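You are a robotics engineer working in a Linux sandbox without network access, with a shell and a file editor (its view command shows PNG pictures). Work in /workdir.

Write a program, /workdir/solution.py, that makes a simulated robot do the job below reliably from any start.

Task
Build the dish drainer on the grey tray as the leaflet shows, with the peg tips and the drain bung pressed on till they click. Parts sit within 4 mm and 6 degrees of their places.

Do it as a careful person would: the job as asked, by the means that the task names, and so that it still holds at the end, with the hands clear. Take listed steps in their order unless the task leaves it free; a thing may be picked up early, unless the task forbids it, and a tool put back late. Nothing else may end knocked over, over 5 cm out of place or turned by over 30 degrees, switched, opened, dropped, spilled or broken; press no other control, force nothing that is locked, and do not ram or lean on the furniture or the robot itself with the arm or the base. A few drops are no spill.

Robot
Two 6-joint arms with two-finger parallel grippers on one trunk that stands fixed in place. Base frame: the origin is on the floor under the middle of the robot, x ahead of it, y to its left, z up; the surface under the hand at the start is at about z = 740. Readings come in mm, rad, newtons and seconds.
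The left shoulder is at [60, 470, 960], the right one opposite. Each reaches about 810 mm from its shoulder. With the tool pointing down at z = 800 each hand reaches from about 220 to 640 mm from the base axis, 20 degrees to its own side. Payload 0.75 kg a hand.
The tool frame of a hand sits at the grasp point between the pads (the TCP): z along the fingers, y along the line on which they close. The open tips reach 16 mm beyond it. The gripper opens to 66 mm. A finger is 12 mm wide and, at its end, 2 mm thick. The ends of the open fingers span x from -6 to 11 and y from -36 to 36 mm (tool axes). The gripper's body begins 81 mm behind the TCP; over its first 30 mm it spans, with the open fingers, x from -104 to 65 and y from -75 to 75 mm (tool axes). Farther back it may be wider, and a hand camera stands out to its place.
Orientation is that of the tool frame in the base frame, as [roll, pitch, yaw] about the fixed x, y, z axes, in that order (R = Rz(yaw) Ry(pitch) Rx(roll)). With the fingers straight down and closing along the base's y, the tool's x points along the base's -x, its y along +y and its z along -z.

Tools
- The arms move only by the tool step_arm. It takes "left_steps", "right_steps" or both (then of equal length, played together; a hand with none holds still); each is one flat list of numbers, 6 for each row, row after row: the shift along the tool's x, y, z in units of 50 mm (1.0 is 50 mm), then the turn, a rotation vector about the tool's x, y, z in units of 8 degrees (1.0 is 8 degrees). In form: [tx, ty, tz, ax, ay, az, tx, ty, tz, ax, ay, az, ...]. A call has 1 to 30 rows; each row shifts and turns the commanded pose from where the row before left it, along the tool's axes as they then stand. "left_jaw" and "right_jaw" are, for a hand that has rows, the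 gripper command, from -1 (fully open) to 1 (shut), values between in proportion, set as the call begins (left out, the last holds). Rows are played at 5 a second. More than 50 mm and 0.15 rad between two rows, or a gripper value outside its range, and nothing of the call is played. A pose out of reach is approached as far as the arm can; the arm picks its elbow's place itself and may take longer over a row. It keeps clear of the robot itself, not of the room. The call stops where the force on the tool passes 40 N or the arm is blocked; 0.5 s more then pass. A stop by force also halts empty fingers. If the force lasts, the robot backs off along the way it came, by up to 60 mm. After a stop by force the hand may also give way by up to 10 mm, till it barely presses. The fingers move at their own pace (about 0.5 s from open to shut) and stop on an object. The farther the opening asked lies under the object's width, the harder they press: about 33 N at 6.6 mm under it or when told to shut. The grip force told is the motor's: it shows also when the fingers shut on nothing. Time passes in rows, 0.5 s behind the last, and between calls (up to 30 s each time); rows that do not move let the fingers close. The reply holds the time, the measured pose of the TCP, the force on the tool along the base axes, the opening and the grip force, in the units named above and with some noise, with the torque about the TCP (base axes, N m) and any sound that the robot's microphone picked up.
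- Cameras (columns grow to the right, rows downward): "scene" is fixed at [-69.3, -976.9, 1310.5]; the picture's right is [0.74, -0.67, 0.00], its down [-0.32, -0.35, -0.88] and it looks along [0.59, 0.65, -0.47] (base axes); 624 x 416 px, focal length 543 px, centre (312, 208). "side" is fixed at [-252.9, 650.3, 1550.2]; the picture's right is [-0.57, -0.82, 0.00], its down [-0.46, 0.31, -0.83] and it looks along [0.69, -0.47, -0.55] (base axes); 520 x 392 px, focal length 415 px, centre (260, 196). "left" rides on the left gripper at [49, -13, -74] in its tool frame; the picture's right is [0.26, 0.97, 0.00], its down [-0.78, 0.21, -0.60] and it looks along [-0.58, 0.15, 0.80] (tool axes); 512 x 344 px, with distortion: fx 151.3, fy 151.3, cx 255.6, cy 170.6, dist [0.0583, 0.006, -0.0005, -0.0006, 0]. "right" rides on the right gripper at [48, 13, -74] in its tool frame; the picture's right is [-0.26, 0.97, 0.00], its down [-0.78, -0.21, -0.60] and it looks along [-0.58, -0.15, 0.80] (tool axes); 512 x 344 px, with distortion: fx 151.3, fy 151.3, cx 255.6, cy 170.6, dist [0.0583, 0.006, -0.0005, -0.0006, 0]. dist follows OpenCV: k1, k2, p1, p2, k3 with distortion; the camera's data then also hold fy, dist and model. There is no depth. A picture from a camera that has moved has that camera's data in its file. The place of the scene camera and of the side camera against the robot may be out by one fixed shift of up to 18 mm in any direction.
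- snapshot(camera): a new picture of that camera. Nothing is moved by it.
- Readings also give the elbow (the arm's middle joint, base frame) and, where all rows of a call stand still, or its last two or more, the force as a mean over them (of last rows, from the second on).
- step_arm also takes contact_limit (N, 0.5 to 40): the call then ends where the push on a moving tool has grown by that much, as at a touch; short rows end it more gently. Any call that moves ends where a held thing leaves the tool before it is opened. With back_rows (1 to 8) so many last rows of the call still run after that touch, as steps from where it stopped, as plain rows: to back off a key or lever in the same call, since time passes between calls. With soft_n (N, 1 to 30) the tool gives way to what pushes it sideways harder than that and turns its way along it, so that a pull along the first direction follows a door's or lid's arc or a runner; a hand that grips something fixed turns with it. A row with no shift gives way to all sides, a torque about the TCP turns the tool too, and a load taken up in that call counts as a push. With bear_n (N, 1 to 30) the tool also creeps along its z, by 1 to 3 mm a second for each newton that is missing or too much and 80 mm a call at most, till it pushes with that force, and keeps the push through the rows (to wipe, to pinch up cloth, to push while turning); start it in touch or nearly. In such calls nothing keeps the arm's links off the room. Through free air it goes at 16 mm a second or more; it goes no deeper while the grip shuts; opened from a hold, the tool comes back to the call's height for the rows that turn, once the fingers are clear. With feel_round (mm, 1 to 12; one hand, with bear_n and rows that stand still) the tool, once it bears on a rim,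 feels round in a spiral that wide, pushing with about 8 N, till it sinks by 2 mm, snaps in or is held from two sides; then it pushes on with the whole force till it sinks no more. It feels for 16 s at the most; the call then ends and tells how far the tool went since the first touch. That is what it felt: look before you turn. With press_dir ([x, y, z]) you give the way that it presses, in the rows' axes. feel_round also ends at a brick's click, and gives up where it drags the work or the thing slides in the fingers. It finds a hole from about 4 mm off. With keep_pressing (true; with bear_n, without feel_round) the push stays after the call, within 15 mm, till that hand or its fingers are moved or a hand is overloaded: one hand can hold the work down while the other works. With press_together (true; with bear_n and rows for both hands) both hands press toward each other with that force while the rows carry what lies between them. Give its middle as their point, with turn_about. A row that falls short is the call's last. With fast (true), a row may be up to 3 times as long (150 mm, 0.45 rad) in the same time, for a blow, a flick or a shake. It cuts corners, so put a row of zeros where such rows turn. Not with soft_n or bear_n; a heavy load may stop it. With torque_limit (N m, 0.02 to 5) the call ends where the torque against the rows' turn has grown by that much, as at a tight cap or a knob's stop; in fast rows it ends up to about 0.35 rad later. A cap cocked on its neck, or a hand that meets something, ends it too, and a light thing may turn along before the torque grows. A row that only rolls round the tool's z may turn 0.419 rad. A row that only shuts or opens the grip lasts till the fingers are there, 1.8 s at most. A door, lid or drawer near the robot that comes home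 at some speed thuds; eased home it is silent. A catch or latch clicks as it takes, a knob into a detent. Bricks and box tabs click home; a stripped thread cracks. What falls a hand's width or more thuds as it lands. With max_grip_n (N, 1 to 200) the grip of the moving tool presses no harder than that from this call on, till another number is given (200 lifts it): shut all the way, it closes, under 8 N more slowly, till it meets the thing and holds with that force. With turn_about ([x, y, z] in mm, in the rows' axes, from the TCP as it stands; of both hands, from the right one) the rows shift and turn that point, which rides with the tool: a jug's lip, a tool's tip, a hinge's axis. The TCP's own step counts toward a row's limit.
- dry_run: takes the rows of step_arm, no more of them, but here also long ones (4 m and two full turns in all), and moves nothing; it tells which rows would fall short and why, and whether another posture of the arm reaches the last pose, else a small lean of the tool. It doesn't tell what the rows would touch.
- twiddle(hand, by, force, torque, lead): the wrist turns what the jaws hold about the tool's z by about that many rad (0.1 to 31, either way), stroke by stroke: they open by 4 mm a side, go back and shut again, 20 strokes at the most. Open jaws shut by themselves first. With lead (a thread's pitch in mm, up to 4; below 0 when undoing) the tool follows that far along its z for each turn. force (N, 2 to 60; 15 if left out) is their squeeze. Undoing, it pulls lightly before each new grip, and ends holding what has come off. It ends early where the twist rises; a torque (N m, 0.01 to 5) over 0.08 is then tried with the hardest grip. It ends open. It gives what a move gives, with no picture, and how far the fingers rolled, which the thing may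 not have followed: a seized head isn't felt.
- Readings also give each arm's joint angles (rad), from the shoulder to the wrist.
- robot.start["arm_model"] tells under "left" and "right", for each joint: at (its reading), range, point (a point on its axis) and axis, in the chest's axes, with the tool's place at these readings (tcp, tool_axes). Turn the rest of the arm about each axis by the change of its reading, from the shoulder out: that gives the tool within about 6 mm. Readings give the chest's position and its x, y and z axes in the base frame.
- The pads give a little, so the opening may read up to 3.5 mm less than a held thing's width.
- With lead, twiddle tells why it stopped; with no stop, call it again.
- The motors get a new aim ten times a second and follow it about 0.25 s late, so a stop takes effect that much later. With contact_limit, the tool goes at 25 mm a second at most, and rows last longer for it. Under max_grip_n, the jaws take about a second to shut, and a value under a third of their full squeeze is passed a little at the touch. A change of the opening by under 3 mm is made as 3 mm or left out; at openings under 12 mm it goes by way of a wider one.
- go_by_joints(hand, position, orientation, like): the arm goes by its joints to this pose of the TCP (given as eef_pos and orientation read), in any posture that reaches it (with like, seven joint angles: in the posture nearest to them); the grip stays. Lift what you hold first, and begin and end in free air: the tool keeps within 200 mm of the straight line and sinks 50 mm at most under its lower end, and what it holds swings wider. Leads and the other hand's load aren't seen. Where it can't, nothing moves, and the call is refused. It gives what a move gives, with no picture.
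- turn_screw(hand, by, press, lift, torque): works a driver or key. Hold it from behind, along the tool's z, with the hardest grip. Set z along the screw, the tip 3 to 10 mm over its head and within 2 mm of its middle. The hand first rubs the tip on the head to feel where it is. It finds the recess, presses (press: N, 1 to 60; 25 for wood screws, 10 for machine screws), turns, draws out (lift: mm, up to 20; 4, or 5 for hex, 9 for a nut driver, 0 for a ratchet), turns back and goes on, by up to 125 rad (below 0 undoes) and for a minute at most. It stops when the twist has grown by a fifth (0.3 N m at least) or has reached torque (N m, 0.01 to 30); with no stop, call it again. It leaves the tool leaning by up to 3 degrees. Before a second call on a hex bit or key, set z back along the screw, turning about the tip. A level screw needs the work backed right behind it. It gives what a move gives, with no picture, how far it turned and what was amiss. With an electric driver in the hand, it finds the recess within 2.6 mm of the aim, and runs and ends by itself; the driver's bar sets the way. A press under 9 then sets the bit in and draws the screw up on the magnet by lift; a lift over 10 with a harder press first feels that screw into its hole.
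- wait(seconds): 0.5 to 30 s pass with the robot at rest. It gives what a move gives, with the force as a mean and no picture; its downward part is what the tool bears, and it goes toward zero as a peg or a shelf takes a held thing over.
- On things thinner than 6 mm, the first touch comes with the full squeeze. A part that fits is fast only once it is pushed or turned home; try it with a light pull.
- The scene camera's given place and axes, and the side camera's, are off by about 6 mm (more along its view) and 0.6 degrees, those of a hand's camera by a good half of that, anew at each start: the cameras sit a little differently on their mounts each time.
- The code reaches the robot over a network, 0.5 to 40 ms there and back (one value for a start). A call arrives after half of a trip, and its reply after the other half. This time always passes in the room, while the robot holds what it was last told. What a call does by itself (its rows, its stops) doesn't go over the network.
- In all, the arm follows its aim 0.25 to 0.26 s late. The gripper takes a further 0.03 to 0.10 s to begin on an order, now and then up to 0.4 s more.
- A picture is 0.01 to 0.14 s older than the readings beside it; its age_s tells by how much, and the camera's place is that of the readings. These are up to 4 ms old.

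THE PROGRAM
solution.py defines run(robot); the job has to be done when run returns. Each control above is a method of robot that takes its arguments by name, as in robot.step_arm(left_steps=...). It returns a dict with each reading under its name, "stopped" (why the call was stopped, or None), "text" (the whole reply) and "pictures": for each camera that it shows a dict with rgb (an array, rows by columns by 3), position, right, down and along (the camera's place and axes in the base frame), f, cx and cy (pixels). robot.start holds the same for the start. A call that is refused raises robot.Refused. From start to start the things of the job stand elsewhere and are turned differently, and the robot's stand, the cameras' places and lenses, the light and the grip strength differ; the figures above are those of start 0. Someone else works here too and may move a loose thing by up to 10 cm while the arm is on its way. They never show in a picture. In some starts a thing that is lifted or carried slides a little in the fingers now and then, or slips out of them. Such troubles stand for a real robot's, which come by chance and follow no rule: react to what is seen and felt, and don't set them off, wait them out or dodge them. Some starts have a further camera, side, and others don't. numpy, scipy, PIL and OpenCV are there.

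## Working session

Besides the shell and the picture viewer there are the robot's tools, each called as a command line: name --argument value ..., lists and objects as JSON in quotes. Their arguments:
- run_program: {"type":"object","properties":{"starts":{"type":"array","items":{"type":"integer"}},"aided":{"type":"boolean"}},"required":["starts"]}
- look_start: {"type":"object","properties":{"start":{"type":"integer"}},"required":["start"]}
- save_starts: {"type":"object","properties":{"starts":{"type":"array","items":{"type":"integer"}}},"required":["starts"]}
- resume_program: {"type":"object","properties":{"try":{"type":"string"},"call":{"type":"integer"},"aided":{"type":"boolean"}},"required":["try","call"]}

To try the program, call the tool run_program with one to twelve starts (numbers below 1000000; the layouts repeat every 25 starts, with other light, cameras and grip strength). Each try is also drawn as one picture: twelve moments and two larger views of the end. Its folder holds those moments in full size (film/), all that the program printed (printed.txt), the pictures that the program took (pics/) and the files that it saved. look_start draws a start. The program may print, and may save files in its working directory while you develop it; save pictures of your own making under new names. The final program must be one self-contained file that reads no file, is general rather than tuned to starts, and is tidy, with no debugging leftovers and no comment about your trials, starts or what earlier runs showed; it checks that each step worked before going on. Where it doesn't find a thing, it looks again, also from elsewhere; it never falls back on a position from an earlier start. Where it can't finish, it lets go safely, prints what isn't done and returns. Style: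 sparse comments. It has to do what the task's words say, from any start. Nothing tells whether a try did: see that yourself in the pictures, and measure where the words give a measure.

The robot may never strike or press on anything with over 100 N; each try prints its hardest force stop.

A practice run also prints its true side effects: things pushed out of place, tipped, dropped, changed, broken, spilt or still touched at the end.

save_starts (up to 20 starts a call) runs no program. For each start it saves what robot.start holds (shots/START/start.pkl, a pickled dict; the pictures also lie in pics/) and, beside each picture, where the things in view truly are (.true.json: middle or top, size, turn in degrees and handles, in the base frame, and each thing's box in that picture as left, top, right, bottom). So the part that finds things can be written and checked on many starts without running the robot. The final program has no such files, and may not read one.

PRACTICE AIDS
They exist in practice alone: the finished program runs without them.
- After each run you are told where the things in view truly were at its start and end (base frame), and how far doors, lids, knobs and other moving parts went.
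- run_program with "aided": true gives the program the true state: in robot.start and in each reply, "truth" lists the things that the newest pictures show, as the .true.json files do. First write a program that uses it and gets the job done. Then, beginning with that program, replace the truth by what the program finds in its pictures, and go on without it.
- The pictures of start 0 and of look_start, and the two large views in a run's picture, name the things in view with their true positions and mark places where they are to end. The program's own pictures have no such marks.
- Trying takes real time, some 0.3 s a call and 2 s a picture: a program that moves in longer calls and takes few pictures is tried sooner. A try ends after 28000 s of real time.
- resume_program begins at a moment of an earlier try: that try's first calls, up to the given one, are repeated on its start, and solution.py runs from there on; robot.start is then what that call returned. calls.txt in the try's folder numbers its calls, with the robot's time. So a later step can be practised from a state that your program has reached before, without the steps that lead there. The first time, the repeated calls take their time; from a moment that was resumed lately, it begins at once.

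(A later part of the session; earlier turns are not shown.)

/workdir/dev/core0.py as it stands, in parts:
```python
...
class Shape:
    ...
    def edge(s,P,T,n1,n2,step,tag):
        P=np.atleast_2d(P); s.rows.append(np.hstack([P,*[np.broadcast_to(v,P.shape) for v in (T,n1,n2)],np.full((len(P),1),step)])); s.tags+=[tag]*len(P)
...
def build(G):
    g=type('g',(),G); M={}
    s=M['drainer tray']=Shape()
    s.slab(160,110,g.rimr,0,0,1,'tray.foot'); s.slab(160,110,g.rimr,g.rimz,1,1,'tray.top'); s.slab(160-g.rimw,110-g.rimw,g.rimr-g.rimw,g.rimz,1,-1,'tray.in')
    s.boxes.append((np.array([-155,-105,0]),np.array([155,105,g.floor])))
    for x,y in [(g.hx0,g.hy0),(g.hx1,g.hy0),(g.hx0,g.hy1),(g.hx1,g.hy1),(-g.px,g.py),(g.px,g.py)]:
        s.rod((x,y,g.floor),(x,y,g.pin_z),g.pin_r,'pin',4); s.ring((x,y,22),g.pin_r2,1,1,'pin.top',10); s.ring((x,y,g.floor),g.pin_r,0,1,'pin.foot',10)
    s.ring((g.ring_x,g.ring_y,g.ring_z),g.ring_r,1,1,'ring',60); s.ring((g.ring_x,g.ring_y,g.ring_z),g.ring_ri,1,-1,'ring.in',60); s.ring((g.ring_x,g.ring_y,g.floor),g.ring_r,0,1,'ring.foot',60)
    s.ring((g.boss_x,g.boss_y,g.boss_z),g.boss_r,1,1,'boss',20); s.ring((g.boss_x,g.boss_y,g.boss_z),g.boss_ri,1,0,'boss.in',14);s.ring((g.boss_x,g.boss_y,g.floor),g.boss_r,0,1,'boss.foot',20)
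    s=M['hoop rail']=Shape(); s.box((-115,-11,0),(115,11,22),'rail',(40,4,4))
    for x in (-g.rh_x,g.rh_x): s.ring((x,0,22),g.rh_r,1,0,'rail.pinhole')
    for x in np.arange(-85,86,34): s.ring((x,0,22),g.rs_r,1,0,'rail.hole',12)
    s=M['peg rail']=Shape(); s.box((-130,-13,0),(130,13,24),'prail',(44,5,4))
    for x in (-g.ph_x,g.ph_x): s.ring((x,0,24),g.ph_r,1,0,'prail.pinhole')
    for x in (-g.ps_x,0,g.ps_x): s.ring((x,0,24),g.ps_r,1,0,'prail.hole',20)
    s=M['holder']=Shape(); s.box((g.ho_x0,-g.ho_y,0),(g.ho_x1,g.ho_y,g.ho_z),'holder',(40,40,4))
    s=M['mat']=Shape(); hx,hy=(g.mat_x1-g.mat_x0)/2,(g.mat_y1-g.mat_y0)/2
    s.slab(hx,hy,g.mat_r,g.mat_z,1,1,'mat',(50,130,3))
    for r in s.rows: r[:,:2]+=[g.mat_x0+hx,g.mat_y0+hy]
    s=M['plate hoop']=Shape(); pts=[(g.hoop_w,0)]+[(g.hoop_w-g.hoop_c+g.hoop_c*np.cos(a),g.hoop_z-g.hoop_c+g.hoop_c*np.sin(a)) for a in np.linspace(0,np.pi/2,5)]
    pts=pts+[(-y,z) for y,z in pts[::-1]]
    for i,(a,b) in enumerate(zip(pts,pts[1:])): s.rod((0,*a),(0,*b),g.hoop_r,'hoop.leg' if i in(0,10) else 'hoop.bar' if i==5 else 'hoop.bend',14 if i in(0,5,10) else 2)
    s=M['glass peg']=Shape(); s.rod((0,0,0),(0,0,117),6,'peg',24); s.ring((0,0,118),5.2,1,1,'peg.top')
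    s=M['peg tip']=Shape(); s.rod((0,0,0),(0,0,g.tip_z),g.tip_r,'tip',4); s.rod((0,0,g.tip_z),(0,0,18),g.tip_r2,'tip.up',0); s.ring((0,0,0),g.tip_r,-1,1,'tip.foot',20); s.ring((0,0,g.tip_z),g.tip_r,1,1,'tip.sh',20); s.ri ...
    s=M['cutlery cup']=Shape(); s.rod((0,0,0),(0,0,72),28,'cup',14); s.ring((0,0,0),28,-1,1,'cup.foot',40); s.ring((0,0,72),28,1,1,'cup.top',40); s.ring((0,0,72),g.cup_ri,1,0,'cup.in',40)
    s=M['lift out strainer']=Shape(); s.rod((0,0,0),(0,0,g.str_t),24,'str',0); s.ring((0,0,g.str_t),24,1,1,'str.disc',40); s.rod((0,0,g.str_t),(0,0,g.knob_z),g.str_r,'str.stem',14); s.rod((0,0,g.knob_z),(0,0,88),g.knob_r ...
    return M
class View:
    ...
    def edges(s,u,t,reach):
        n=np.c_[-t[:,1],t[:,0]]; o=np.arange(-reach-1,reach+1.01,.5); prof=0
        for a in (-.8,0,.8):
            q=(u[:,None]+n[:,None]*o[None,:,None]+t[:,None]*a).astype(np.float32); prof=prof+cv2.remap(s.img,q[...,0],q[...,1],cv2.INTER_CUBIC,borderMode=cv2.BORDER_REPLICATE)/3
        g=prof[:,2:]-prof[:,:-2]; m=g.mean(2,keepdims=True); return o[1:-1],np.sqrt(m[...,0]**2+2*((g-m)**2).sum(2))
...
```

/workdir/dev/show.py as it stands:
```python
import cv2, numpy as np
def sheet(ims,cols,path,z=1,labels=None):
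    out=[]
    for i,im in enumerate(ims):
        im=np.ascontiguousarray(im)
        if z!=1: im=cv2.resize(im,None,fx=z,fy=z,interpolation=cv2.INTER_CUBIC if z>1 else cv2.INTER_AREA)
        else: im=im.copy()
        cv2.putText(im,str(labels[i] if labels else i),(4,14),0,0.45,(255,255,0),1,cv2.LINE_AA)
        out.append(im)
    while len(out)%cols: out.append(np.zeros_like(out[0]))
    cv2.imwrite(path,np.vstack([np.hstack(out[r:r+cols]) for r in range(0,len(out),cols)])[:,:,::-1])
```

```bash
cd /workdir; mkdir -p dev/src; cat > dev/src/a_math.py <<'EOF'
"""Builds the dish drainer: rails, hoops, pegs, tips, bung, cup and strainer, in the leaflet's order.

The hand cameras are matched against models of the parts. One filter keeps the poses of all things
and the errors of both arms, so every grasp and fit is aimed by what the last picture showed.
Lengths are in mm and angles in rad.
"""
import itertools

import cv2
import numpy as np
from scipy.spatial import ConvexHull
from scipy.spatial.transform import Rotation

EX, EY, EZ = np.eye(3)
DEG = np.pi / 180
TABLE_Z, MAT_Z = 740.0, 750.0
inv, norm = np.linalg.inv, np.linalg.norm


def unit(v):
    return v / np.maximum(norm(v, axis=-1, keepdims=True), 1e-9)


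def dot(a, b):
    return np.einsum('...i,...i->...', a, b)


def pose(p=(0, 0, 0), turn=(0, 0, 0)):
    """Poses from positions and rotation vectors, single or stacked."""
    p, turn = np.broadcast_arrays(np.asarray(p, float), np.asarray(turn, float))
    T = np.zeros(p.shape[:-1] + (4, 4))
    T[..., :3, :3] = cv2.Rodrigues(turn.copy())[0] if p.ndim == 1 else Rotation.from_rotvec(turn.copy()).as_matrix()
    T[..., :3, 3] = p
    T[..., 3, 3] = 1
    return T


def from_axes(p, *axes):
    T = pose(p)
    u, _, v = np.linalg.svd(np.column_stack(axes))
    T[:3, :3] = u @ v
    return T


def spin(turn, about=(0, 0, 0)):
    return pose(about, turn) @ pose(-np.asarray(about, float))


def rotvec(T):
    return Rotation.from_matrix(T[..., :3, :3]).as_rotvec()


def carry(T, points):
    return points @ np.swapaxes(T[..., :3, :3], -1, -2) + (T[..., None, :3, 3] if T.ndim > 2 else T[:3, 3])


def offset(a, b):
    """The shift and the turn that lead from pose a to pose b."""
    return b[:3, 3] - a[:3, 3], rotvec(b @ inv(a))


def blend(a, b, share):
    shift, turn = offset(a, b)
    return pose(shift * share) @ spin(turn * share, a[:3, 3]) @ a


def screw(axes, through):
    """Twists (velocity at the origin, then spin) of unit turns about the axes, as columns."""
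    return np.vstack([np.cross(through, axes).T, axes.T])
EOF
cat > dev/src/b_shapes.py <<'EOF'
ANY, BRIGHT, DARK, WARM, COOL, GREEN, RED = range(7)
TINTS = np.array([[0, 0, 0], [1, 1, 1], [-1, -1, -1], [3, 1, -4], [-1, -2, 3], [-3, 3, 0], [3, -3, 0]], np.float32) / 3


class Shape:
    """The edges of a thing that show in a picture, and the solids that hide what lies behind it.

    A mark is a point on an edge: place, direction, the two faces' normals, radius (on a rod's outline),
    length, and how the inside differs in colour across a crease and across the outline.
    """

    def __init__(self, tint):
        self.tint, self.marks, self.rods, self.hulls = tint, np.zeros((0, 16)), np.zeros((0, 7)), []

    def mark(self, points, along, face, other, radius, length, crease, outline):
        columns = [np.broadcast_to(v, points.shape) for v in (points, along, face, other)]
        rest = np.tile([radius, length, crease, self.tint if outline is None else outline], (len(points), 1))
        self.marks = np.vstack([self.marks, np.hstack(columns + [rest])])

    def line(self, a, b, face, other, count, crease=ANY, outline=None):
        a, b = np.array(a, float), np.array(b, float)
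        along = unit(np.cross(face, other))
        share = (np.arange(count)[:, None] + 0.5) / count
        self.mark(a + (b - a) * share, along, face, other, 0, norm(b - a) / count, crease, outline)

    def ring(self, centre, radius, count, up=1, wall=1, crease=BRIGHT, outline=None, arc=(0, 2 * np.pi)):
        """A round edge of a face that looks up or down; its wall looks outward (1) or inward (-1)."""
        angle = arc[0] + (np.arange(count) + 0.5) / count * (arc[1] - arc[0])
        out = np.c_[np.cos(angle), np.sin(angle), np.zeros(count)]
        other = out if wall > 0 else EZ * up
        self.mark(centre + radius * out, np.cross(EZ * up, out * wall), EZ * up, other, 0,
                  radius * (arc[1] - arc[0]) / count, crease, outline)

    def rod(self, a, b, radius, count, outline=None):
        a, b = np.array(a, float), np.array(b, float)
        self.rods = np.vstack([self.rods, np.r_[a, b, radius]])
        for side in (1, -1) if count else ():
            points = a + (b - a) * (np.arange(count)[:, None] + 0.5) / count
            self.mark(points, side * unit(b - a), 0, 0, radius, norm(b - a) / count, ANY, outline)

    def hull(self, corners):
        self.hulls.append(np.unique(ConvexHull(corners).equations.round(4), axis=0))

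    def box(self, low, high, counts):
        self.hull(list(itertools.product(*zip(low, high))))
        for (i, j, k), si, sj in itertools.product(((2, 1, 0), (2, 0, 1), (0, 1, 2)), (0, 1), (0, 1)):
            a = np.array(low, float)
            a[i], a[j] = (low, high)[si][i], (low, high)[sj][j]
            b = a.copy()
            b[k] = high[k]
            self.line(a, b, np.eye(3)[i] * (2 * si - 1), np.eye(3)[j] * (2 * sj - 1), counts[k],
                      BRIGHT if i == 2 and si else ANY)

    def rounded(self, low, high, radius, z, counts, **style):
        (x0, y0), (x1, y1) = np.add(low, radius), np.subtract(high, radius)
        corners = np.array([(x1, y1, z), (x0, y1, z), (x0, y0, z), (x1, y0, z)], float)
        for i, out in enumerate((EY, -EX, -EY, EX)):
            self.ring(corners[i], radius, 4, arc=(i * np.pi / 2, (i + 1) * np.pi / 2), **style)
            self.line(corners[i] + out * radius, corners[(i + 1) % 4] + out * radius, EZ, out, counts[i % 2], **style)


class D:
    floor, rim_z, rim_x, rim_y, rim_r = 4, 11, 160, 110, 15
    pin_r, pin_top, pin_z, pin_h = 4, 3, 17, 22
    hx, hy0, hy1, hp, py, pp = -36, -75.5, 20.4, 104, 80.3, 118
    ring_x, ring_y, ring_r, ring_ri, ring_z = 118, -58, 32.5, 29, 15
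    boss_x, boss_y, boss_r, boss_ri, boss_z = 122, 28, 8, 4, 11
    pinhole, hole, peghole = 4.7, 3.3, 6.2
    ho_x0, ho_x1, ho_y, ho_z = -147, 65.4, 103.5, 22
    mat_x0, mat_x1, mat_y0, mat_y1 = -250, 80, -750, 130
    hoop_w, hoop_z, hoop_c, hoop_r = 48, 88.3, 24, 3
    peg_r, peg_top = 6, 5.2
    tip_r, tip_z, tip_r2 = 10, 12, 8.3
    cup_ri, str_t, str_r, knob_r, knob_z, knob_z2 = 25, 3.4, 4, 8, 77, 87
    bung_r, bung_z, bung_r2, bung_h = 12, 14, 6.5, 24
    fax, faz, fbx, fbz, ffx, ffy, fox, foy, fay = 6, 16.4, -2.5, 15, -19.8, 7.2, 18.5, 22.4, 2


def tray_shape():
    s = Shape(COOL)
    s.rounded((-D.rim_x, -D.rim_y), (D.rim_x, D.rim_y), D.rim_r, D.rim_z, (50, 34), crease=BRIGHT)
    s.hull(list(itertools.product((-156, 156), (-106, 106), (0, D.floor))))
    pins = [(D.hx + g * D.hp, y) for g in (-1, 1) for y in (D.hy0, D.hy1)] + [(g * D.pp, D.py) for g in (-1, 1)]
    for x, y in pins:
        s.rod((x, y, D.floor), (x, y, D.pin_z), D.pin_r, 5, ANY)
        s.ring((x, y, D.pin_h), D.pin_top, 10, outline=BRIGHT)
    s.ring((D.ring_x, D.ring_y, D.ring_z), D.ring_r, 60, outline=BRIGHT)
    s.ring((D.ring_x, D.ring_y, D.ring_z), D.ring_ri, 56, wall=-1)
    s.ring((D.boss_x, D.boss_y, D.boss_z), D.boss_r, 20, outline=BRIGHT)
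    s.ring((D.boss_x, D.boss_y, D.boss_z), D.boss_ri, 12, wall=-1)
    return s


def rail_shape(length, width, height, holes):
    s = Shape(WARM)
    s.box((-length / 2, -width / 2, 0), (length / 2, width / 2, height), (50, 5, 4))
    for x, radius in holes:
        s.ring((x, 0, height), radius, 14, wall=-1)
    return s


def bench_shape():
    """The green mat with the packing block on it, from the middle of the hoops."""
    s = Shape(WARM)
    s.box((D.ho_x0, -D.ho_y, 0), (D.ho_x1, D.ho_y, D.ho_z), (40, 40, 4))
    s.rounded((D.mat_x0, D.mat_y0), (D.mat_x1, D.mat_y1), 15, 0, (55, 145), crease=BRIGHT, outline=GREEN)
    return s


def hoop_shape():
    s = Shape(ANY)
    bend = [(D.hoop_w - D.hoop_c * (1 - np.cos(a)), D.hoop_z - D.hoop_c * (1 - np.sin(a))) for a in np.linspace(0, np.pi / 2, 5)]
    half = [(D.hoop_w, 0)] + bend
    path = half + [(-x, z) for x, z in half[::-1]]
    for (x0, z0), (x1, z1) in zip(path, path[1:]):
        s.rod((x0, 0, z0), (x1, 0, z1), D.hoop_r, 20 if np.hypot(x1 - x0, z1 - z0) > 20 else 3)
    for x in (-D.hoop_w, D.hoop_w):
        s.ring((x, 0, 0), D.hoop_r, 8, up=-1, crease=ANY)
    return s


def stack_shape(tint, *steps):
    """A round thing from its steps: bottom, top and radius."""
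    s = Shape(tint)
    for z0, z1, radius in steps:
        count = int(radius * 1.2) + 10
        s.rod((0, 0, z0), (0, 0, z1), radius, int((z1 - z0) / 3))
        s.ring((0, 0, z0), radius, count, up=-1, crease=ANY)
        s.ring((0, 0, z1), radius, count)
    return s


def finger_shape(side):
    """From the pad's plane; it looks toward -y if side is 1."""
    s, flip = Shape(DARK), np.array([1, side, 1])
    tip, heel, back, knee = np.array([(D.fax, 0, D.faz), (D.fbx, 0, D.fbz), (D.ffx, D.ffy, -60), (D.fox, D.foy, -38)]) * flip
    thick = EY * side * D.fay
    s.hull([tip, heel, back, knee, tip + thick, heel + thick, flip * (18.7, 5.7, -40), flip * (-20, 25, -60)])
    s.hull([flip * (x, y, z) for x, z in ((18.7, -39), (25, -44), (27.5, -51), (25, -58), (19.5, -61), (-19, -60)) for y in (6, 24)])
    s.hull([flip * c for c in itertools.product((-20, 19.5), (7, 25), (-81, -60))])
    for a, b, out, count in ((tip + thick, blend_points(tip + thick, knee, 0.55), EY * side + EX, 16), (tip, heel, EZ, 4),
                             (heel, blend_points(heel, back, 0.85), -EX - EY * side, 20)):
        eye = np.array([48, -side * 20, -74]) - a
        along = unit(b - a) * np.sign(np.cross(b - a, eye) @ out)
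        s.mark(a + (b - a) * (np.arange(count)[:, None] + 0.5) / count, along, unit(eye), unit(eye), 0, norm(b - a) / count, DARK, DARK)
    return s


def blend_points(a, b, share):
    return a + (b - a) * share


def make_shapes():
    cup = stack_shape(COOL, (0, 72, 28))
    cup.ring((0, 0, 72), D.cup_ri, 40, wall=-1)
    return {
        'bench': bench_shape(), 'tray': tray_shape(), 'hoop': hoop_shape(), 'cup': cup,
        'hoop rail': rail_shape(230, 22, 22, [(x, D.hole) for x in range(-85, 86, 34)] + [(x, D.pinhole) for x in (-D.hp, D.hp)]),
        'peg rail': rail_shape(260, 26, 24, [(x, D.peghole) for x in (-85, 0, 85)] + [(x, D.pinhole) for x in (-D.pp, D.pp)]),
        'peg': stack_shape(ANY, (0, 117.3, D.peg_r)),
        'tip': stack_shape(RED, (0, D.tip_z, D.tip_r), (D.tip_z, 18, D.tip_r2)),
        'bung': stack_shape(DARK, (0, D.bung_z, D.bung_r), (D.bung_z, D.bung_h, D.bung_r2)),
        'strainer': stack_shape(ANY, (0, D.str_t, 24), (D.str_t, D.knob_z, D.str_r), (D.knob_z, D.knob_z2, D.knob_r)),
        'finger+': finger_shape(1), 'finger-': finger_shape(-1)}


SHAPES = make_shapes()
EOF
cat > dev/src/c_vision.py <<'EOF'
def outline(marks, eye):
    """Where the marks lie as seen from the eye, their outward directions, their tints and if they face it."""
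    points, along, radius = marks[:, :3], marks[:, 3:6], marks[:, 12]
    sight = eye[..., None, :] - points
    first, second = (dot(unit(sight), marks[:, k:k + 3]) > 0.04 for k in (6, 9))
    across = sight - along * dot(sight, along)[..., None]
    lean = np.minimum(radius / np.maximum(norm(across, axis=-1), 1e-6), 1)[..., None]
    points = points + radius[:, None] * (unit(across) * lean + np.cross(along, unit(across)) * np.sqrt(1 - lean ** 2))
    along = np.where((first | (radius > 0))[..., None], along, -along)
    tint = np.where(first & second, marks[:, 14], marks[:, 15]).astype(int)
    return points, along, tint, first | second | ((radius > 0) & (lean[..., 0] < 0.85))


def hidden(eye, points, things):
    """Which points have a solid between them and the eye."""
    far = norm(points - eye, axis=1)
    rays = (points - eye) / far[:, None]
    result = np.zeros(len(points), bool)
    rods = [np.zeros((0, 8))]
    for thing in things:
        T, grow = thing.T, thing.margin
        for planes in thing.shape.hulls:
            normals = planes[:, :3] @ T[:3, :3].T
            height = normals @ (eye - T[:3, 3]) + planes[:, 3] - grow
            rate = rays @ normals.T + 1e-9
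            enter = np.where(rate < 0, -height / rate, 0).max(1)
            result |= (enter < np.where(rate > 0, -height / rate, 1e9).min(1)) & (enter < far - 0.5)
        own = thing.shape.rods
        rods.append(np.c_[carry(T, own[:, :3]), carry(T, own[:, 3:6]), own[:, 6] + grow, np.full(len(own), grow)])
    rods = np.vstack(rods)
    length, axis = norm(rods[:, 3:6] - rods[:, :3], axis=1), unit(rods[:, 3:6] - rods[:, :3])
    height = dot(eye - rods[:, :3], axis)
    aside = eye - rods[:, :3] - axis * height[:, None]
    rate, b = rays @ axis.T + 1e-9, rays @ aside.T
    a = 1 - rate * rate + 1e-9
    root = b * b - a * (dot(aside, aside) - rods[:, 6] ** 2)
    i, j = np.nonzero(root > 0)
    a, b, root = a[i, j], b[i, j], np.sqrt(root[i, j])
    ends = np.array([-rods[j, 7] - height[j], length[j] + rods[j, 7] - height[j]]) / rate[i, j]
    enter, leave = np.maximum((-b - root) / a, ends.min(0)), np.minimum((root - b) / a, ends.max(0))
    result[i[(enter < leave) & (leave > 0) & (enter < far[i] - 0.5)]] = True
    return result


def edge_strength(change, tint):
    """From 0 to 1: how much a relative change of colour, going outward, is like the expected edge."""
    grey = change.mean(-1)
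    size = np.sqrt(grey ** 2 + 2 * ((change - grey[..., None]) ** 2).sum(-1))
    agrees = np.clip(0.5 - dot(change, TINTS[tint]) / (0.25 * size + 0.004), 0.1, 1)
    return size ** 2 / (size ** 2 + 0.035 ** 2) * np.where(tint == ANY, 0.8, agrees)


class View:
    """One picture; its camera is a frame of the map."""

    def __init__(self, picture, camera):
        self.camera, self.rgb = camera, picture['rgb']
        self.focal = np.array([picture['f'], picture.get('fy', picture['f'])])
        self.centre = np.array([picture['cx'], picture['cy']])
        self.lens = np.array(picture.get('dist', np.zeros(5)), float)
        self.image = cv2.GaussianBlur(self.rgb.astype(np.float32), (0, 0), 0.55)
        self.size = np.array(self.rgb.shape[1::-1])
        self.slopes = {}

    def project(self, points):
        """Pixels of points given in the camera's frame."""
        depth = np.maximum(points[..., 2], 1e-3)
        x, y = np.clip(points[..., 0] / depth, -4, 4), np.clip(points[..., 1] / depth, -4, 4)
        r = x * x + y * y
        k1, k2, p1, p2, _ = self.lens
        gain = 1 + r * (k1 + r * k2) + 2 * p1 * y + 2 * p2 * x
        return np.stack([x * gain + p2 * r, y * gain + p1 * r], -1) * self.focal + self.centre

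    def rays(self, pixels):
        matrix = np.array([[self.focal[0], 0, self.centre[0]], [0, self.focal[1], self.centre[1]], [0, 0, 1]])
        flat = cv2.undistortPoints(np.asarray(pixels, float).reshape(-1, 1, 2), matrix, self.lens)[:, 0]
        return np.c_[flat, np.ones(len(flat))] @ self.camera.T[:3, :3].T

    def trace(self, marks, relative):
        """Marks of a thing at poses relative to the camera: points, pixels, outward normals, weights and tints."""
        eye = -dot(np.swapaxes(relative[..., :3, :3], -1, -2), relative[..., None, :3, 3])
        points, along, tint, facing = outline(marks, eye)
        seen = carry(relative, points)
        pixels = self.project(seen)
        step = (self.project(carry(relative, points + along * 0.1)) - pixels) * 10
        inside = (pixels > 2).all(-1) & (pixels < self.size - 3).all(-1) & (seen[..., 2] > 8)
        weight = np.minimum(norm(step, axis=-1) * marks[:, 13] / 3, 1) * (facing & inside)
        return seen, pixels, unit(step)[..., ::-1] * [-1, 1], weight, tint

    def nearest_edges(self, pixels, normals, tint, spread):
        """For each mark: how far outward the likeliest edge lies, and its strength."""
        reach = np.ceil(2.5 * spread.max()) + 1
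        steps = np.arange(-reach, reach + 0.1, 0.5)
        grid = pixels[:, None] + normals[:, None] * steps[:, None]
        sideways = (normals[:, ::-1] * [-0.9, 0.9])[:, None]
        profile = sum(cv2.remap(self.image, (grid + k * sideways).astype(np.float32), None, cv2.INTER_CUBIC,
                                borderMode=cv2.BORDER_REPLICATE) for k in (-1, 0, 1)) / 3
        change, steps = profile[:, 2:] - profile[:, :-2], steps[1:-1]
        size = norm(change, axis=-1)
        worth = edge_strength(change / (profile[:, 1:-1] + 40), tint[:, None])
        worth[:, 1:-1] *= (size[:, 1:-1] >= size[:, :-2]) & (size[:, 1:-1] > size[:, 2:])
        best = np.argmax((worth * np.exp(-0.5 * (steps / spread[:, None]) ** 2))[:, 1:-1], axis=1) + 1
        rows = np.arange(len(best))
        a, b, c = (size[rows, best + k] for k in (-1, 0, 1))
        return steps[best] + 0.25 * np.clip((a - c) / np.minimum(a - 2 * b + c, -1e-6), -1, 1), worth[rows, best]

    def response(self, pixels, normals, tint, blur):
        """Edge strength right at the pixels, in the picture blurred so far."""
        if blur not in self.slopes:
            soft = cv2.GaussianBlur(np.log(self.image + 40), (0, 0), blur)
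            self.slopes[blur] = [cv2.Sobel(soft, cv2.CV_32F, i, 1 - i, ksize=1) * (0.2 + 0.25 * blur) for i in (1, 0)]
        gx, gy = (cv2.remap(g, pixels.astype(np.float32), None, cv2.INTER_LINEAR) for g in self.slopes[blur])
        nx, ny = normals[..., :1].astype(np.float32), normals[..., 1:].astype(np.float32)
        across, along = gx * nx + gy * ny, gx * ny - gy * nx
        straight = dot(across, across) / (dot(across, across) + 4 * dot(along, along) + 1e-9)
        return edge_strength(across, tint) * straight


class Frame:
    """A pose in a parent frame, with six error states in the map: shifts and turns about a pivot."""
    shape, margin = None, -0.3

    def __init__(self, chart, parent, local, sigma):
        self.chart, self.states = chart, chart.allot(6)
        self.attach(parent, local, sigma)

    def attach(self, parent, local, sigma, pivot=None):
        self.parent, self.local = parent, local
        self.pivot = np.zeros(3) if pivot is None else carry(inv(local), np.asarray(pivot, float))
        self.chart.reset(self.states, sigma)

    @property
    def T(self):
        return self.local if self.parent is None else self.parent.T @ self.local

    def twists(self):
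        """The frame's twist in the world for each state of the map."""
        if self.parent is None:
            result, axes = np.zeros((6, len(self.chart.cov))), np.eye(3)
        else:
            result, axes = self.parent.twists(), self.parent.T[:3, :3].T
        result[:3, self.states[:3]] = axes.T
        result[:, self.states[3:]] = screw(axes, carry(self.T, self.pivot))
        return result

    def correct(self, change):
        self.local = pose(change[:3]) @ spin(change[3:], carry(self.local, self.pivot)) @ self.local

    def loosen(self, sigma):
        self.chart.cov[self.states, self.states] += np.square(sigma)


class Thing(Frame):
    def __init__(self, chart, kind, parent, local, sigma):
        super().__init__(chart, parent, local, sigma)
        self.kind, self.shape = kind, SHAPES[kind]
        self.match = self.shown = 0
        chart.things.append(self)


class Chart:
    """The map: frames, their joint covariance, and how a picture corrects them."""

    def __init__(self):
        self.cov, self.owners, self.things = np.zeros((0, 0)), [], []
        self.random = np.random.default_rng(0)

    def allot(self, count):
        first = len(self.cov)
        self.cov = np.pad(self.cov, (0, count))
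        return np.arange(first, first + count)

    def reset(self, states, sigma):
        self.cov[states, :] = self.cov[:, states] = 0
        self.cov[states, states] = np.square(sigma)

    def shift(self, change):
        for owner in self.owners + self.things:
            owner.correct(change[owner.states])

    def relative_twists(self, view, thing):
        """How the thing moves in the camera's frame with each state."""
        back = inv(view.camera.T)
        adjoint = np.kron(np.eye(2), back[:3, :3])
        adjoint[:3, 3:] = np.cross(back[:3, 3], back[:3, :3].T).T
        return adjoint @ (thing.twists() - view.camera.twists())

    def visible(self, view, things):
        """For each thing, the marks that should show."""
        camera = view.camera.T
        traces = [view.trace(t.shape.marks, inv(camera) @ t.T) for t in things]
        points = np.vstack([tr[0][tr[3] > 0] for tr in traces])
        owner = np.concatenate([np.full((tr[3] > 0).sum(), t.margin > 0) for t, tr in zip(things, traces)])
        covered = np.zeros(len(points), bool)
        covered[~owner] = hidden(camera[:3, 3], carry(camera, points[~owner]), self.things)
        covered[owner] = hidden(camera[:3, 3], carry(camera, points[owner]), [t for t in self.things if t.margin < 0])
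        result, first = {}, 0
        for thing, tr in zip(things, traces):
            marks = thing.shape.marks[tr[3] > 0]
            result[thing], first = marks[~covered[first:first + len(marks)]], first + len(marks)
        return result

    def search(self, view, things, count=1200):
        """Moves the things together to where their edges agree best, as far as their uncertainty allows."""
        camera = inv(view.camera.T)
        marks = [moved_marks(m, camera @ t.T) for t, m in self.visible(view, things).items()]
        if sum(map(len, marks)) < 12:
            return
        twists = self.relative_twists(view, things[0])
        marks = np.vstack(marks)
        seen, pixels, _, weight, _ = view.trace(marks, np.eye(4))
        if weight.sum() < 3:
            return
        pick = self.random.choice(len(marks), min(160, (weight > 0).sum()), replace=False, p=weight / weight.sum())
        marks, middle = marks[pick], seen[pick].mean(0)
        marks[:, 13] = 100
        twists[:3] += np.cross(twists[3:].T, middle).T
        cov = twists @ self.cov @ twists.T + np.diag([1e-4] * 3 + [1e-9] * 3)
        root = np.linalg.cholesky(cov)

        def place(draws):
            moves = draws @ root.T
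            return pose(moves[:, :3] + middle, moves[:, 3:]) @ pose(-middle)

        draws = self.random.normal(size=(count, 6))
        spread = np.median(norm(view.trace(marks, place(draws[:30]))[1] - pixels[pick], axis=-1))
        for blur in (5, 3.5, 2.4, 1.6, 1.1, 0.8, 0.8):
            if blur > max(0.6 * spread, 1.1):
                continue
            _, at, normals, weight, tint = view.trace(marks, place(draws))
            score = (view.response(at, normals, tint, blur) * (weight > 0)).sum(1) + 0.25 * (weight == 0).sum(1)
            best = draws[np.argsort(0.004 * dot(draws, draws) - score / len(marks))[:count // 40]]
            parents = best[self.random.integers(len(best), size=(2, count // 2))]
            draws = parents[0] + self.random.normal(size=(count // 2, 1)) * 0.25 * (parents[1] - parents[0])
            draws += self.random.normal(size=draws.shape) * self.random.uniform(0.2, 1.5, (len(draws), 1)) * min(blur / spread, 0.6)
            draws[:len(best)] = best
        self.shift(self.cov @ twists.T @ np.linalg.solve(cov, root @ best[0]))
        return self.cov @ twists.T @ np.linalg.solve(cov, root @ best[0])

    def fit(self, view, things=None, moved=None, spreads=(2.5, 2, 1.5, 1.2, 1, 1), keep=True):
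        """Corrects the map by the picture's edges. Each thing is told how much of it showed and matched."""
        things = self.things if things is None else things
        size = len(self.cov)
        moved = np.zeros(size) if moved is None else moved
        for turn, spread in enumerate(spreads):
            if turn in (0, len(spreads) - 2):
                for thing in things:
                    thing.match = thing.shown = 0
                shown = {t: m for t, m in self.visible(view, things).items() if len(m) > 5}
                twists = {t: self.relative_twists(view, t) for t in shown}
                if not shown:
                    return
            camera = inv(view.camera.T)
            traces = [view.trace(m, camera @ t.T) for t, m in shown.items()]
            seen, pixels, normals, weight, tint = (np.concatenate(x) for x in zip(*traces))
            gap, strength = view.nearest_edges(pixels, normals, tint, np.full(len(pixels), spread))
            push = np.stack([dot(view.project(seen + e * 0.05) - pixels, normals) / 0.05 for e in np.eye(3)], 1)
            rows = np.hstack([push, np.cross(seen, push)])
            ends = np.cumsum([0] + [len(m) for m in shown.values()])
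            change = np.zeros(size)
            for _ in range(2):
                info, pull = np.zeros((size, size)), np.zeros(size)
                for thing, a, b in zip(shown, ends, ends[1:]):
                    J, A, w = rows[a:b], twists[thing], weight[a:b]
                    miss = gap[a:b] - J @ (A @ change)
                    thing.shown = w.sum()
                    thing.match = (w * strength[a:b] * np.exp(-(miss / 0.9) ** 2)).sum() / max(w.sum(), 1e-6)
                    w = w * strength[a:b] / (1 + (miss / (0.7 * spread)) ** 2) ** 2 / 0.8 ** 2
                    own = (J.T * w) @ J
                    slack = np.hstack([np.eye(6, 3) * 0.15, screw(np.eye(3), seen[a:b].mean(0)) * 0.001])
                    damp = inv(np.eye(6) + own @ slack @ slack.T)
                    info += A.T @ (damp @ own) @ A
                    pull += A.T @ (damp @ (J.T @ (w * gap[a:b])))
                after = np.linalg.solve(np.eye(size) + self.cov @ info, self.cov)
                change = after @ (pull + info @ moved) - moved
            self.shift(change)
            moved = moved + change
        if keep:
            self.cov = (after + after.T) / 2
        return moved


def moved_marks(marks, T):
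    result = marks.copy()
    result[:, :3] = carry(T, marks[:, :3])
    result[:, 3:12] = (marks[:, 3:12].reshape(-1, 3, 3) @ T[:3, :3].T).reshape(-1, 9)
    return result
EOF
cat > dev/lib.py <<'EOF'
import glob,os,sys,pickle,time
os.environ.setdefault('OMP_NUM_THREADS','1'); os.environ.setdefault('OPENBLAS_NUM_THREADS','1')
sys.path.insert(0,'/workdir/dev')
for _f in sorted(glob.glob('/workdir/dev/src/*.py')): exec(compile(open(_f).read(),_f,'exec'))
from show import sheet
np.set_printoptions(precision=2,suppress=True,linewidth=170)
def overlay(chart,view,z=2,things=None,crop=None):
    im=cv2.resize(view.rgb,None,fx=z,fy=z,interpolation=cv2.INTER_CUBIC)
    for t,m in chart.visible(view,things or chart.things).items():
        _,u,n,w,_=view.trace(m,inv(view.camera.T)@t.T)
        for p in u[w>0]: cv2.circle(im,tuple(int(k) for k in np.rint(((p+.5)*z-.5)*8)),5+z,(255,0,255),-1,cv2.LINE_AA,3)
    return im if crop is None else im[crop[1]*z:crop[3]*z,crop[0]*z:crop[2]*z]
EOF
cat > dev/ba.py <<'EOF'
import sys; sys.path.insert(0,'/workdir/dev')
import lib; from lib import *
import core0
G,V=pickle.load(open('dev/views2.pkl','rb'))
NAME={'drainer tray':'tray','plate hoop':'hoop','glass peg':'peg','cutlery cup':'cup','lift out strainer':'strainer','peg tip':'tip','holder':'bench'}
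MOUNT={h:from_axes((48.6,12.8*s,-73.5),(-.2558*s,.9667,0),(-.7758,-.2054*s,-.5966),(-.5768,-.1526*s,.8025)) for h,s in (('right',1),('left',-1))}
def setup():
  C=[]
  for st in (0,3,5):
    start,log=pickle.load(open(f'runs/004_start{st}/log.pkl','rb'))
    for h,sub in (('right',log[:30]),('left',log[30:42])):
        vs=[v for v in V if v.st==st and v.h==h]; mount=MOUNT[h]
        for i,l in enumerate(sub):
            old=vs[min(i,len(vs)-1)]; c=Chart(); Tc=old.T@inv(old.T0)@core0.View(l[2]).T0
            cam=Frame(c,None,Tc,[10]*3+[.03]*3); c.owners.append(cam); tool=Frame(c,cam,inv(mount),[3]*3+[.006]*3); c.owners.append(tool)
            for n,T in old.scene:
                if n=='mat': continue
                k=NAME.get(n,n); exact=k in('tray','bench') or abs(T[0,3]-470)<.1 and 'rail' in k
                if k=='hoop': T=T@pose(turn=EZ*np.pi/2)
                Thing(c,k,None,T,[.01]*3+[1e-5]*3 if exact else [.5,.5,.1,.005,.005,.01] if k in('hoop','peg') else [.5,.5,.1,1e-4,1e-4,.006])
            F=[Thing(c,'finger'+'+-'[g<0],tool,pose((0,g*l[3][h+'_width']/2,0)),[.01,.1,.01]+[1e-5]*3) for g in (1,-1)]
            for f in F: f.margin=1.5
            v=View(l[2],cam); c.v=v; c.cov0=c.cov.copy(); c.tool=tool; c.st,c.h,c.r,c.i=st,h,l[3],i
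            if i==0: c.search(v,F)
            m=c.fit(v,F,keep=False,spreads=(4,3,2,1.5,1,1))
            if i==0: mount=inv(tool.local)
            c.fit(v,keep=False,spreads=(4,3,2.5,2,1.5,1,1)); C.append(c)
  return C
def rebuild(C):
    S=lib.make_shapes()
    for c in C:
        for t in c.things: t.shape=S[t.kind]
    return S
def step(C,keys,sg):
    S=rebuild(C); alt=[]
    for k in keys:
        setattr(D,k,getattr(D,k)+.05); S2=lib.make_shapes(); setattr(D,k,getattr(D,k)-.05)
        alt.append({n:S2[n].marks for n in S if S2[n].marks.shape==S[n].marks.shape and not np.array_equal(S2[n].marks,S[n].marks)})
    H=np.eye(len(keys))*.5; b=np.zeros(len(keys))
    for c in C:
        v=c.v; n=len(c.cov); rows=[]
        for t in c.things:
            if not hasattr(t.shape,'tagged'): t.shape.tagged=np.c_[t.shape.marks,np.arange(len(t.shape.marks))]; t.shape.marks=t.shape.tagged
        for t,m in c.visible(v,c.things).items():
            if len(m)<6: continue
            rel=inv(v.camera.T)@t.T; seen,u,nr,w,tint=v.trace(m,rel); gap,q=v.nearest_edges(u,nr,tint,np.full(len(u),sg)); idx=m[:,16].astype(int)
            push=np.stack([dot(v.project(seen+e*.05)-u,nr)/.05 for e in np.eye(3)],1); Jx=np.hstack([push,np.cross(seen,push)])@c.relative_twists(v,t)
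            Jg=np.stack([dot(v.trace(a[t.kind][idx],rel)[1]-u,nr)/.05 if t.kind in a else np.zeros(len(u)) for a in alt],1)
            rows.append(np.c_[Jx,Jg,gap]*np.sqrt(w*q/(1+(gap/(.7*sg))**2)**2)[:,None])
        R=np.vstack(rows); N=R.T@R; A=inv(N[:n,:n]+inv(c.cov0)); N=N[n:,n:]-N[n:,:n]@A@N[:n,n:]; H+=N[:-1,:-1]; b+=N[:-1,-1]
    x=np.linalg.solve(H,b)
    for k,d in zip(keys,x): setattr(D,k,round(float(getattr(D,k)+1.3*d),2))
    rebuild(C)
if __name__=='__main__':
    t0=time.time(); C=setup(); print(time.time()-t0)
    keys=[k for k in vars(D) if k[0]!='_' and not k.startswith('bung') and k not in('faz','fax','pin_z','peg_top','rim_x','rim_y')]
    for sg in (2,2,1.5,1.5,1.2,1.2):
        step(C,keys,sg)
        for c in C: c.fit(c.v,keep=False,spreads=(1.5,1.2,1))
    print({k:getattr(D,k) for k in keys})
    for k in SHAPES: 
        m=[t.match for c in C for t in c.things if t.kind==k and t.shown>15]
        if m: print(k,len(m),np.percentile(m,[5,25,50,95]))
    pickle.dump([(c.st,c.h,c.r,c.v.camera.T,inv(c.tool.local),np.mean([t.match for t in c.things if t.shown>15])) for c in C],open('dev/fitted.pkl','wb'))
    sheet([overlay(C[i],C[i].v,2,crop=(60,0,480,260)) for i in (10,42+9,31,84+27)],2,'dev/v/a.png')
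EOF
time python3 dev/ba.py
```

```text
40.959391355514526
{'floor': 4.0, 'rim_z': 14.98, 'rim_r': 17.38, 'pin_r': 4.52, 'pin_top': 3.02, 'pin_h': 21.71, 'hx': -36.21, 'hy0': -76.19, 'hy1': 19.85, 'hp': 104.11, 'py': 79.8, 'pp': 118.09, 'ring_x': 118.0, 'ring_y': -58.06, 'ring_r': 32.19, 'ring_ri': 28.67, 'ring_z': 17.86, 'boss_x': 121.97, 'boss_y': 27.9, 'boss_r': 8.02, 'boss_ri': 4.01, 'boss_z': 13.32, 'pinhole': 4.63, 'hole': 3.1, 'peghole': 5.97, 'ho_x0': -147.42, 'ho_x1': 64.79, 'ho_y': 103.91, 'ho_z': 21.68, 'mat_x0': -250.32, 'mat_x1': 77.5, 'mat_y0': -748.91, 'mat_y1': 129.48, 'hoop_w': 47.98, 'hoop_z': 87.88, 'hoop_c': 23.29, 'hoop_r': 2.86, 'peg_r': 5.81, 'tip_r': 9.66, 'tip_z': 12.0, 'tip_r2': 8.3, 'cup_ri': 24.99, 'str_t': 3.77, 'str_r': 4.01, 'knob_r': 8.13, 'knob_z': 78.66, 'knob_z2': 87.26, 'fbx': -3.43, 'fbz': 14.73, 'ffx': -28.13, 'ffy': 7.61, 'fox': 18.06, 'foy': 24.28, 'fay': 2.34}
bench 126 [0.55 0.77 0.84 0.91]
tray 125 [0.4  0.69 0.74 0.85]
hoop 291 [0.48 0.57 0.63 0.72]
cup 43 [0.52 0.63 0.7  0.92]
hoop rail 178 [0.45 0.66 0.76 0.91]
peg rail 86 [0.44 0.75 0.82 0.89]
peg 101 [0.43 0.56 0.61 0.75]
tip 28 [0.47 0.52 0.59 0.72]
strainer 41 [0.16 0.5  0.58 0.66]
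finger+ 126 [0.55 0.66 0.71 0.97]
finger- 126 [0.57 0.71 0.87 0.95]
real	3m7.485s
user	2m55.240s
sys	0m12.100s
```

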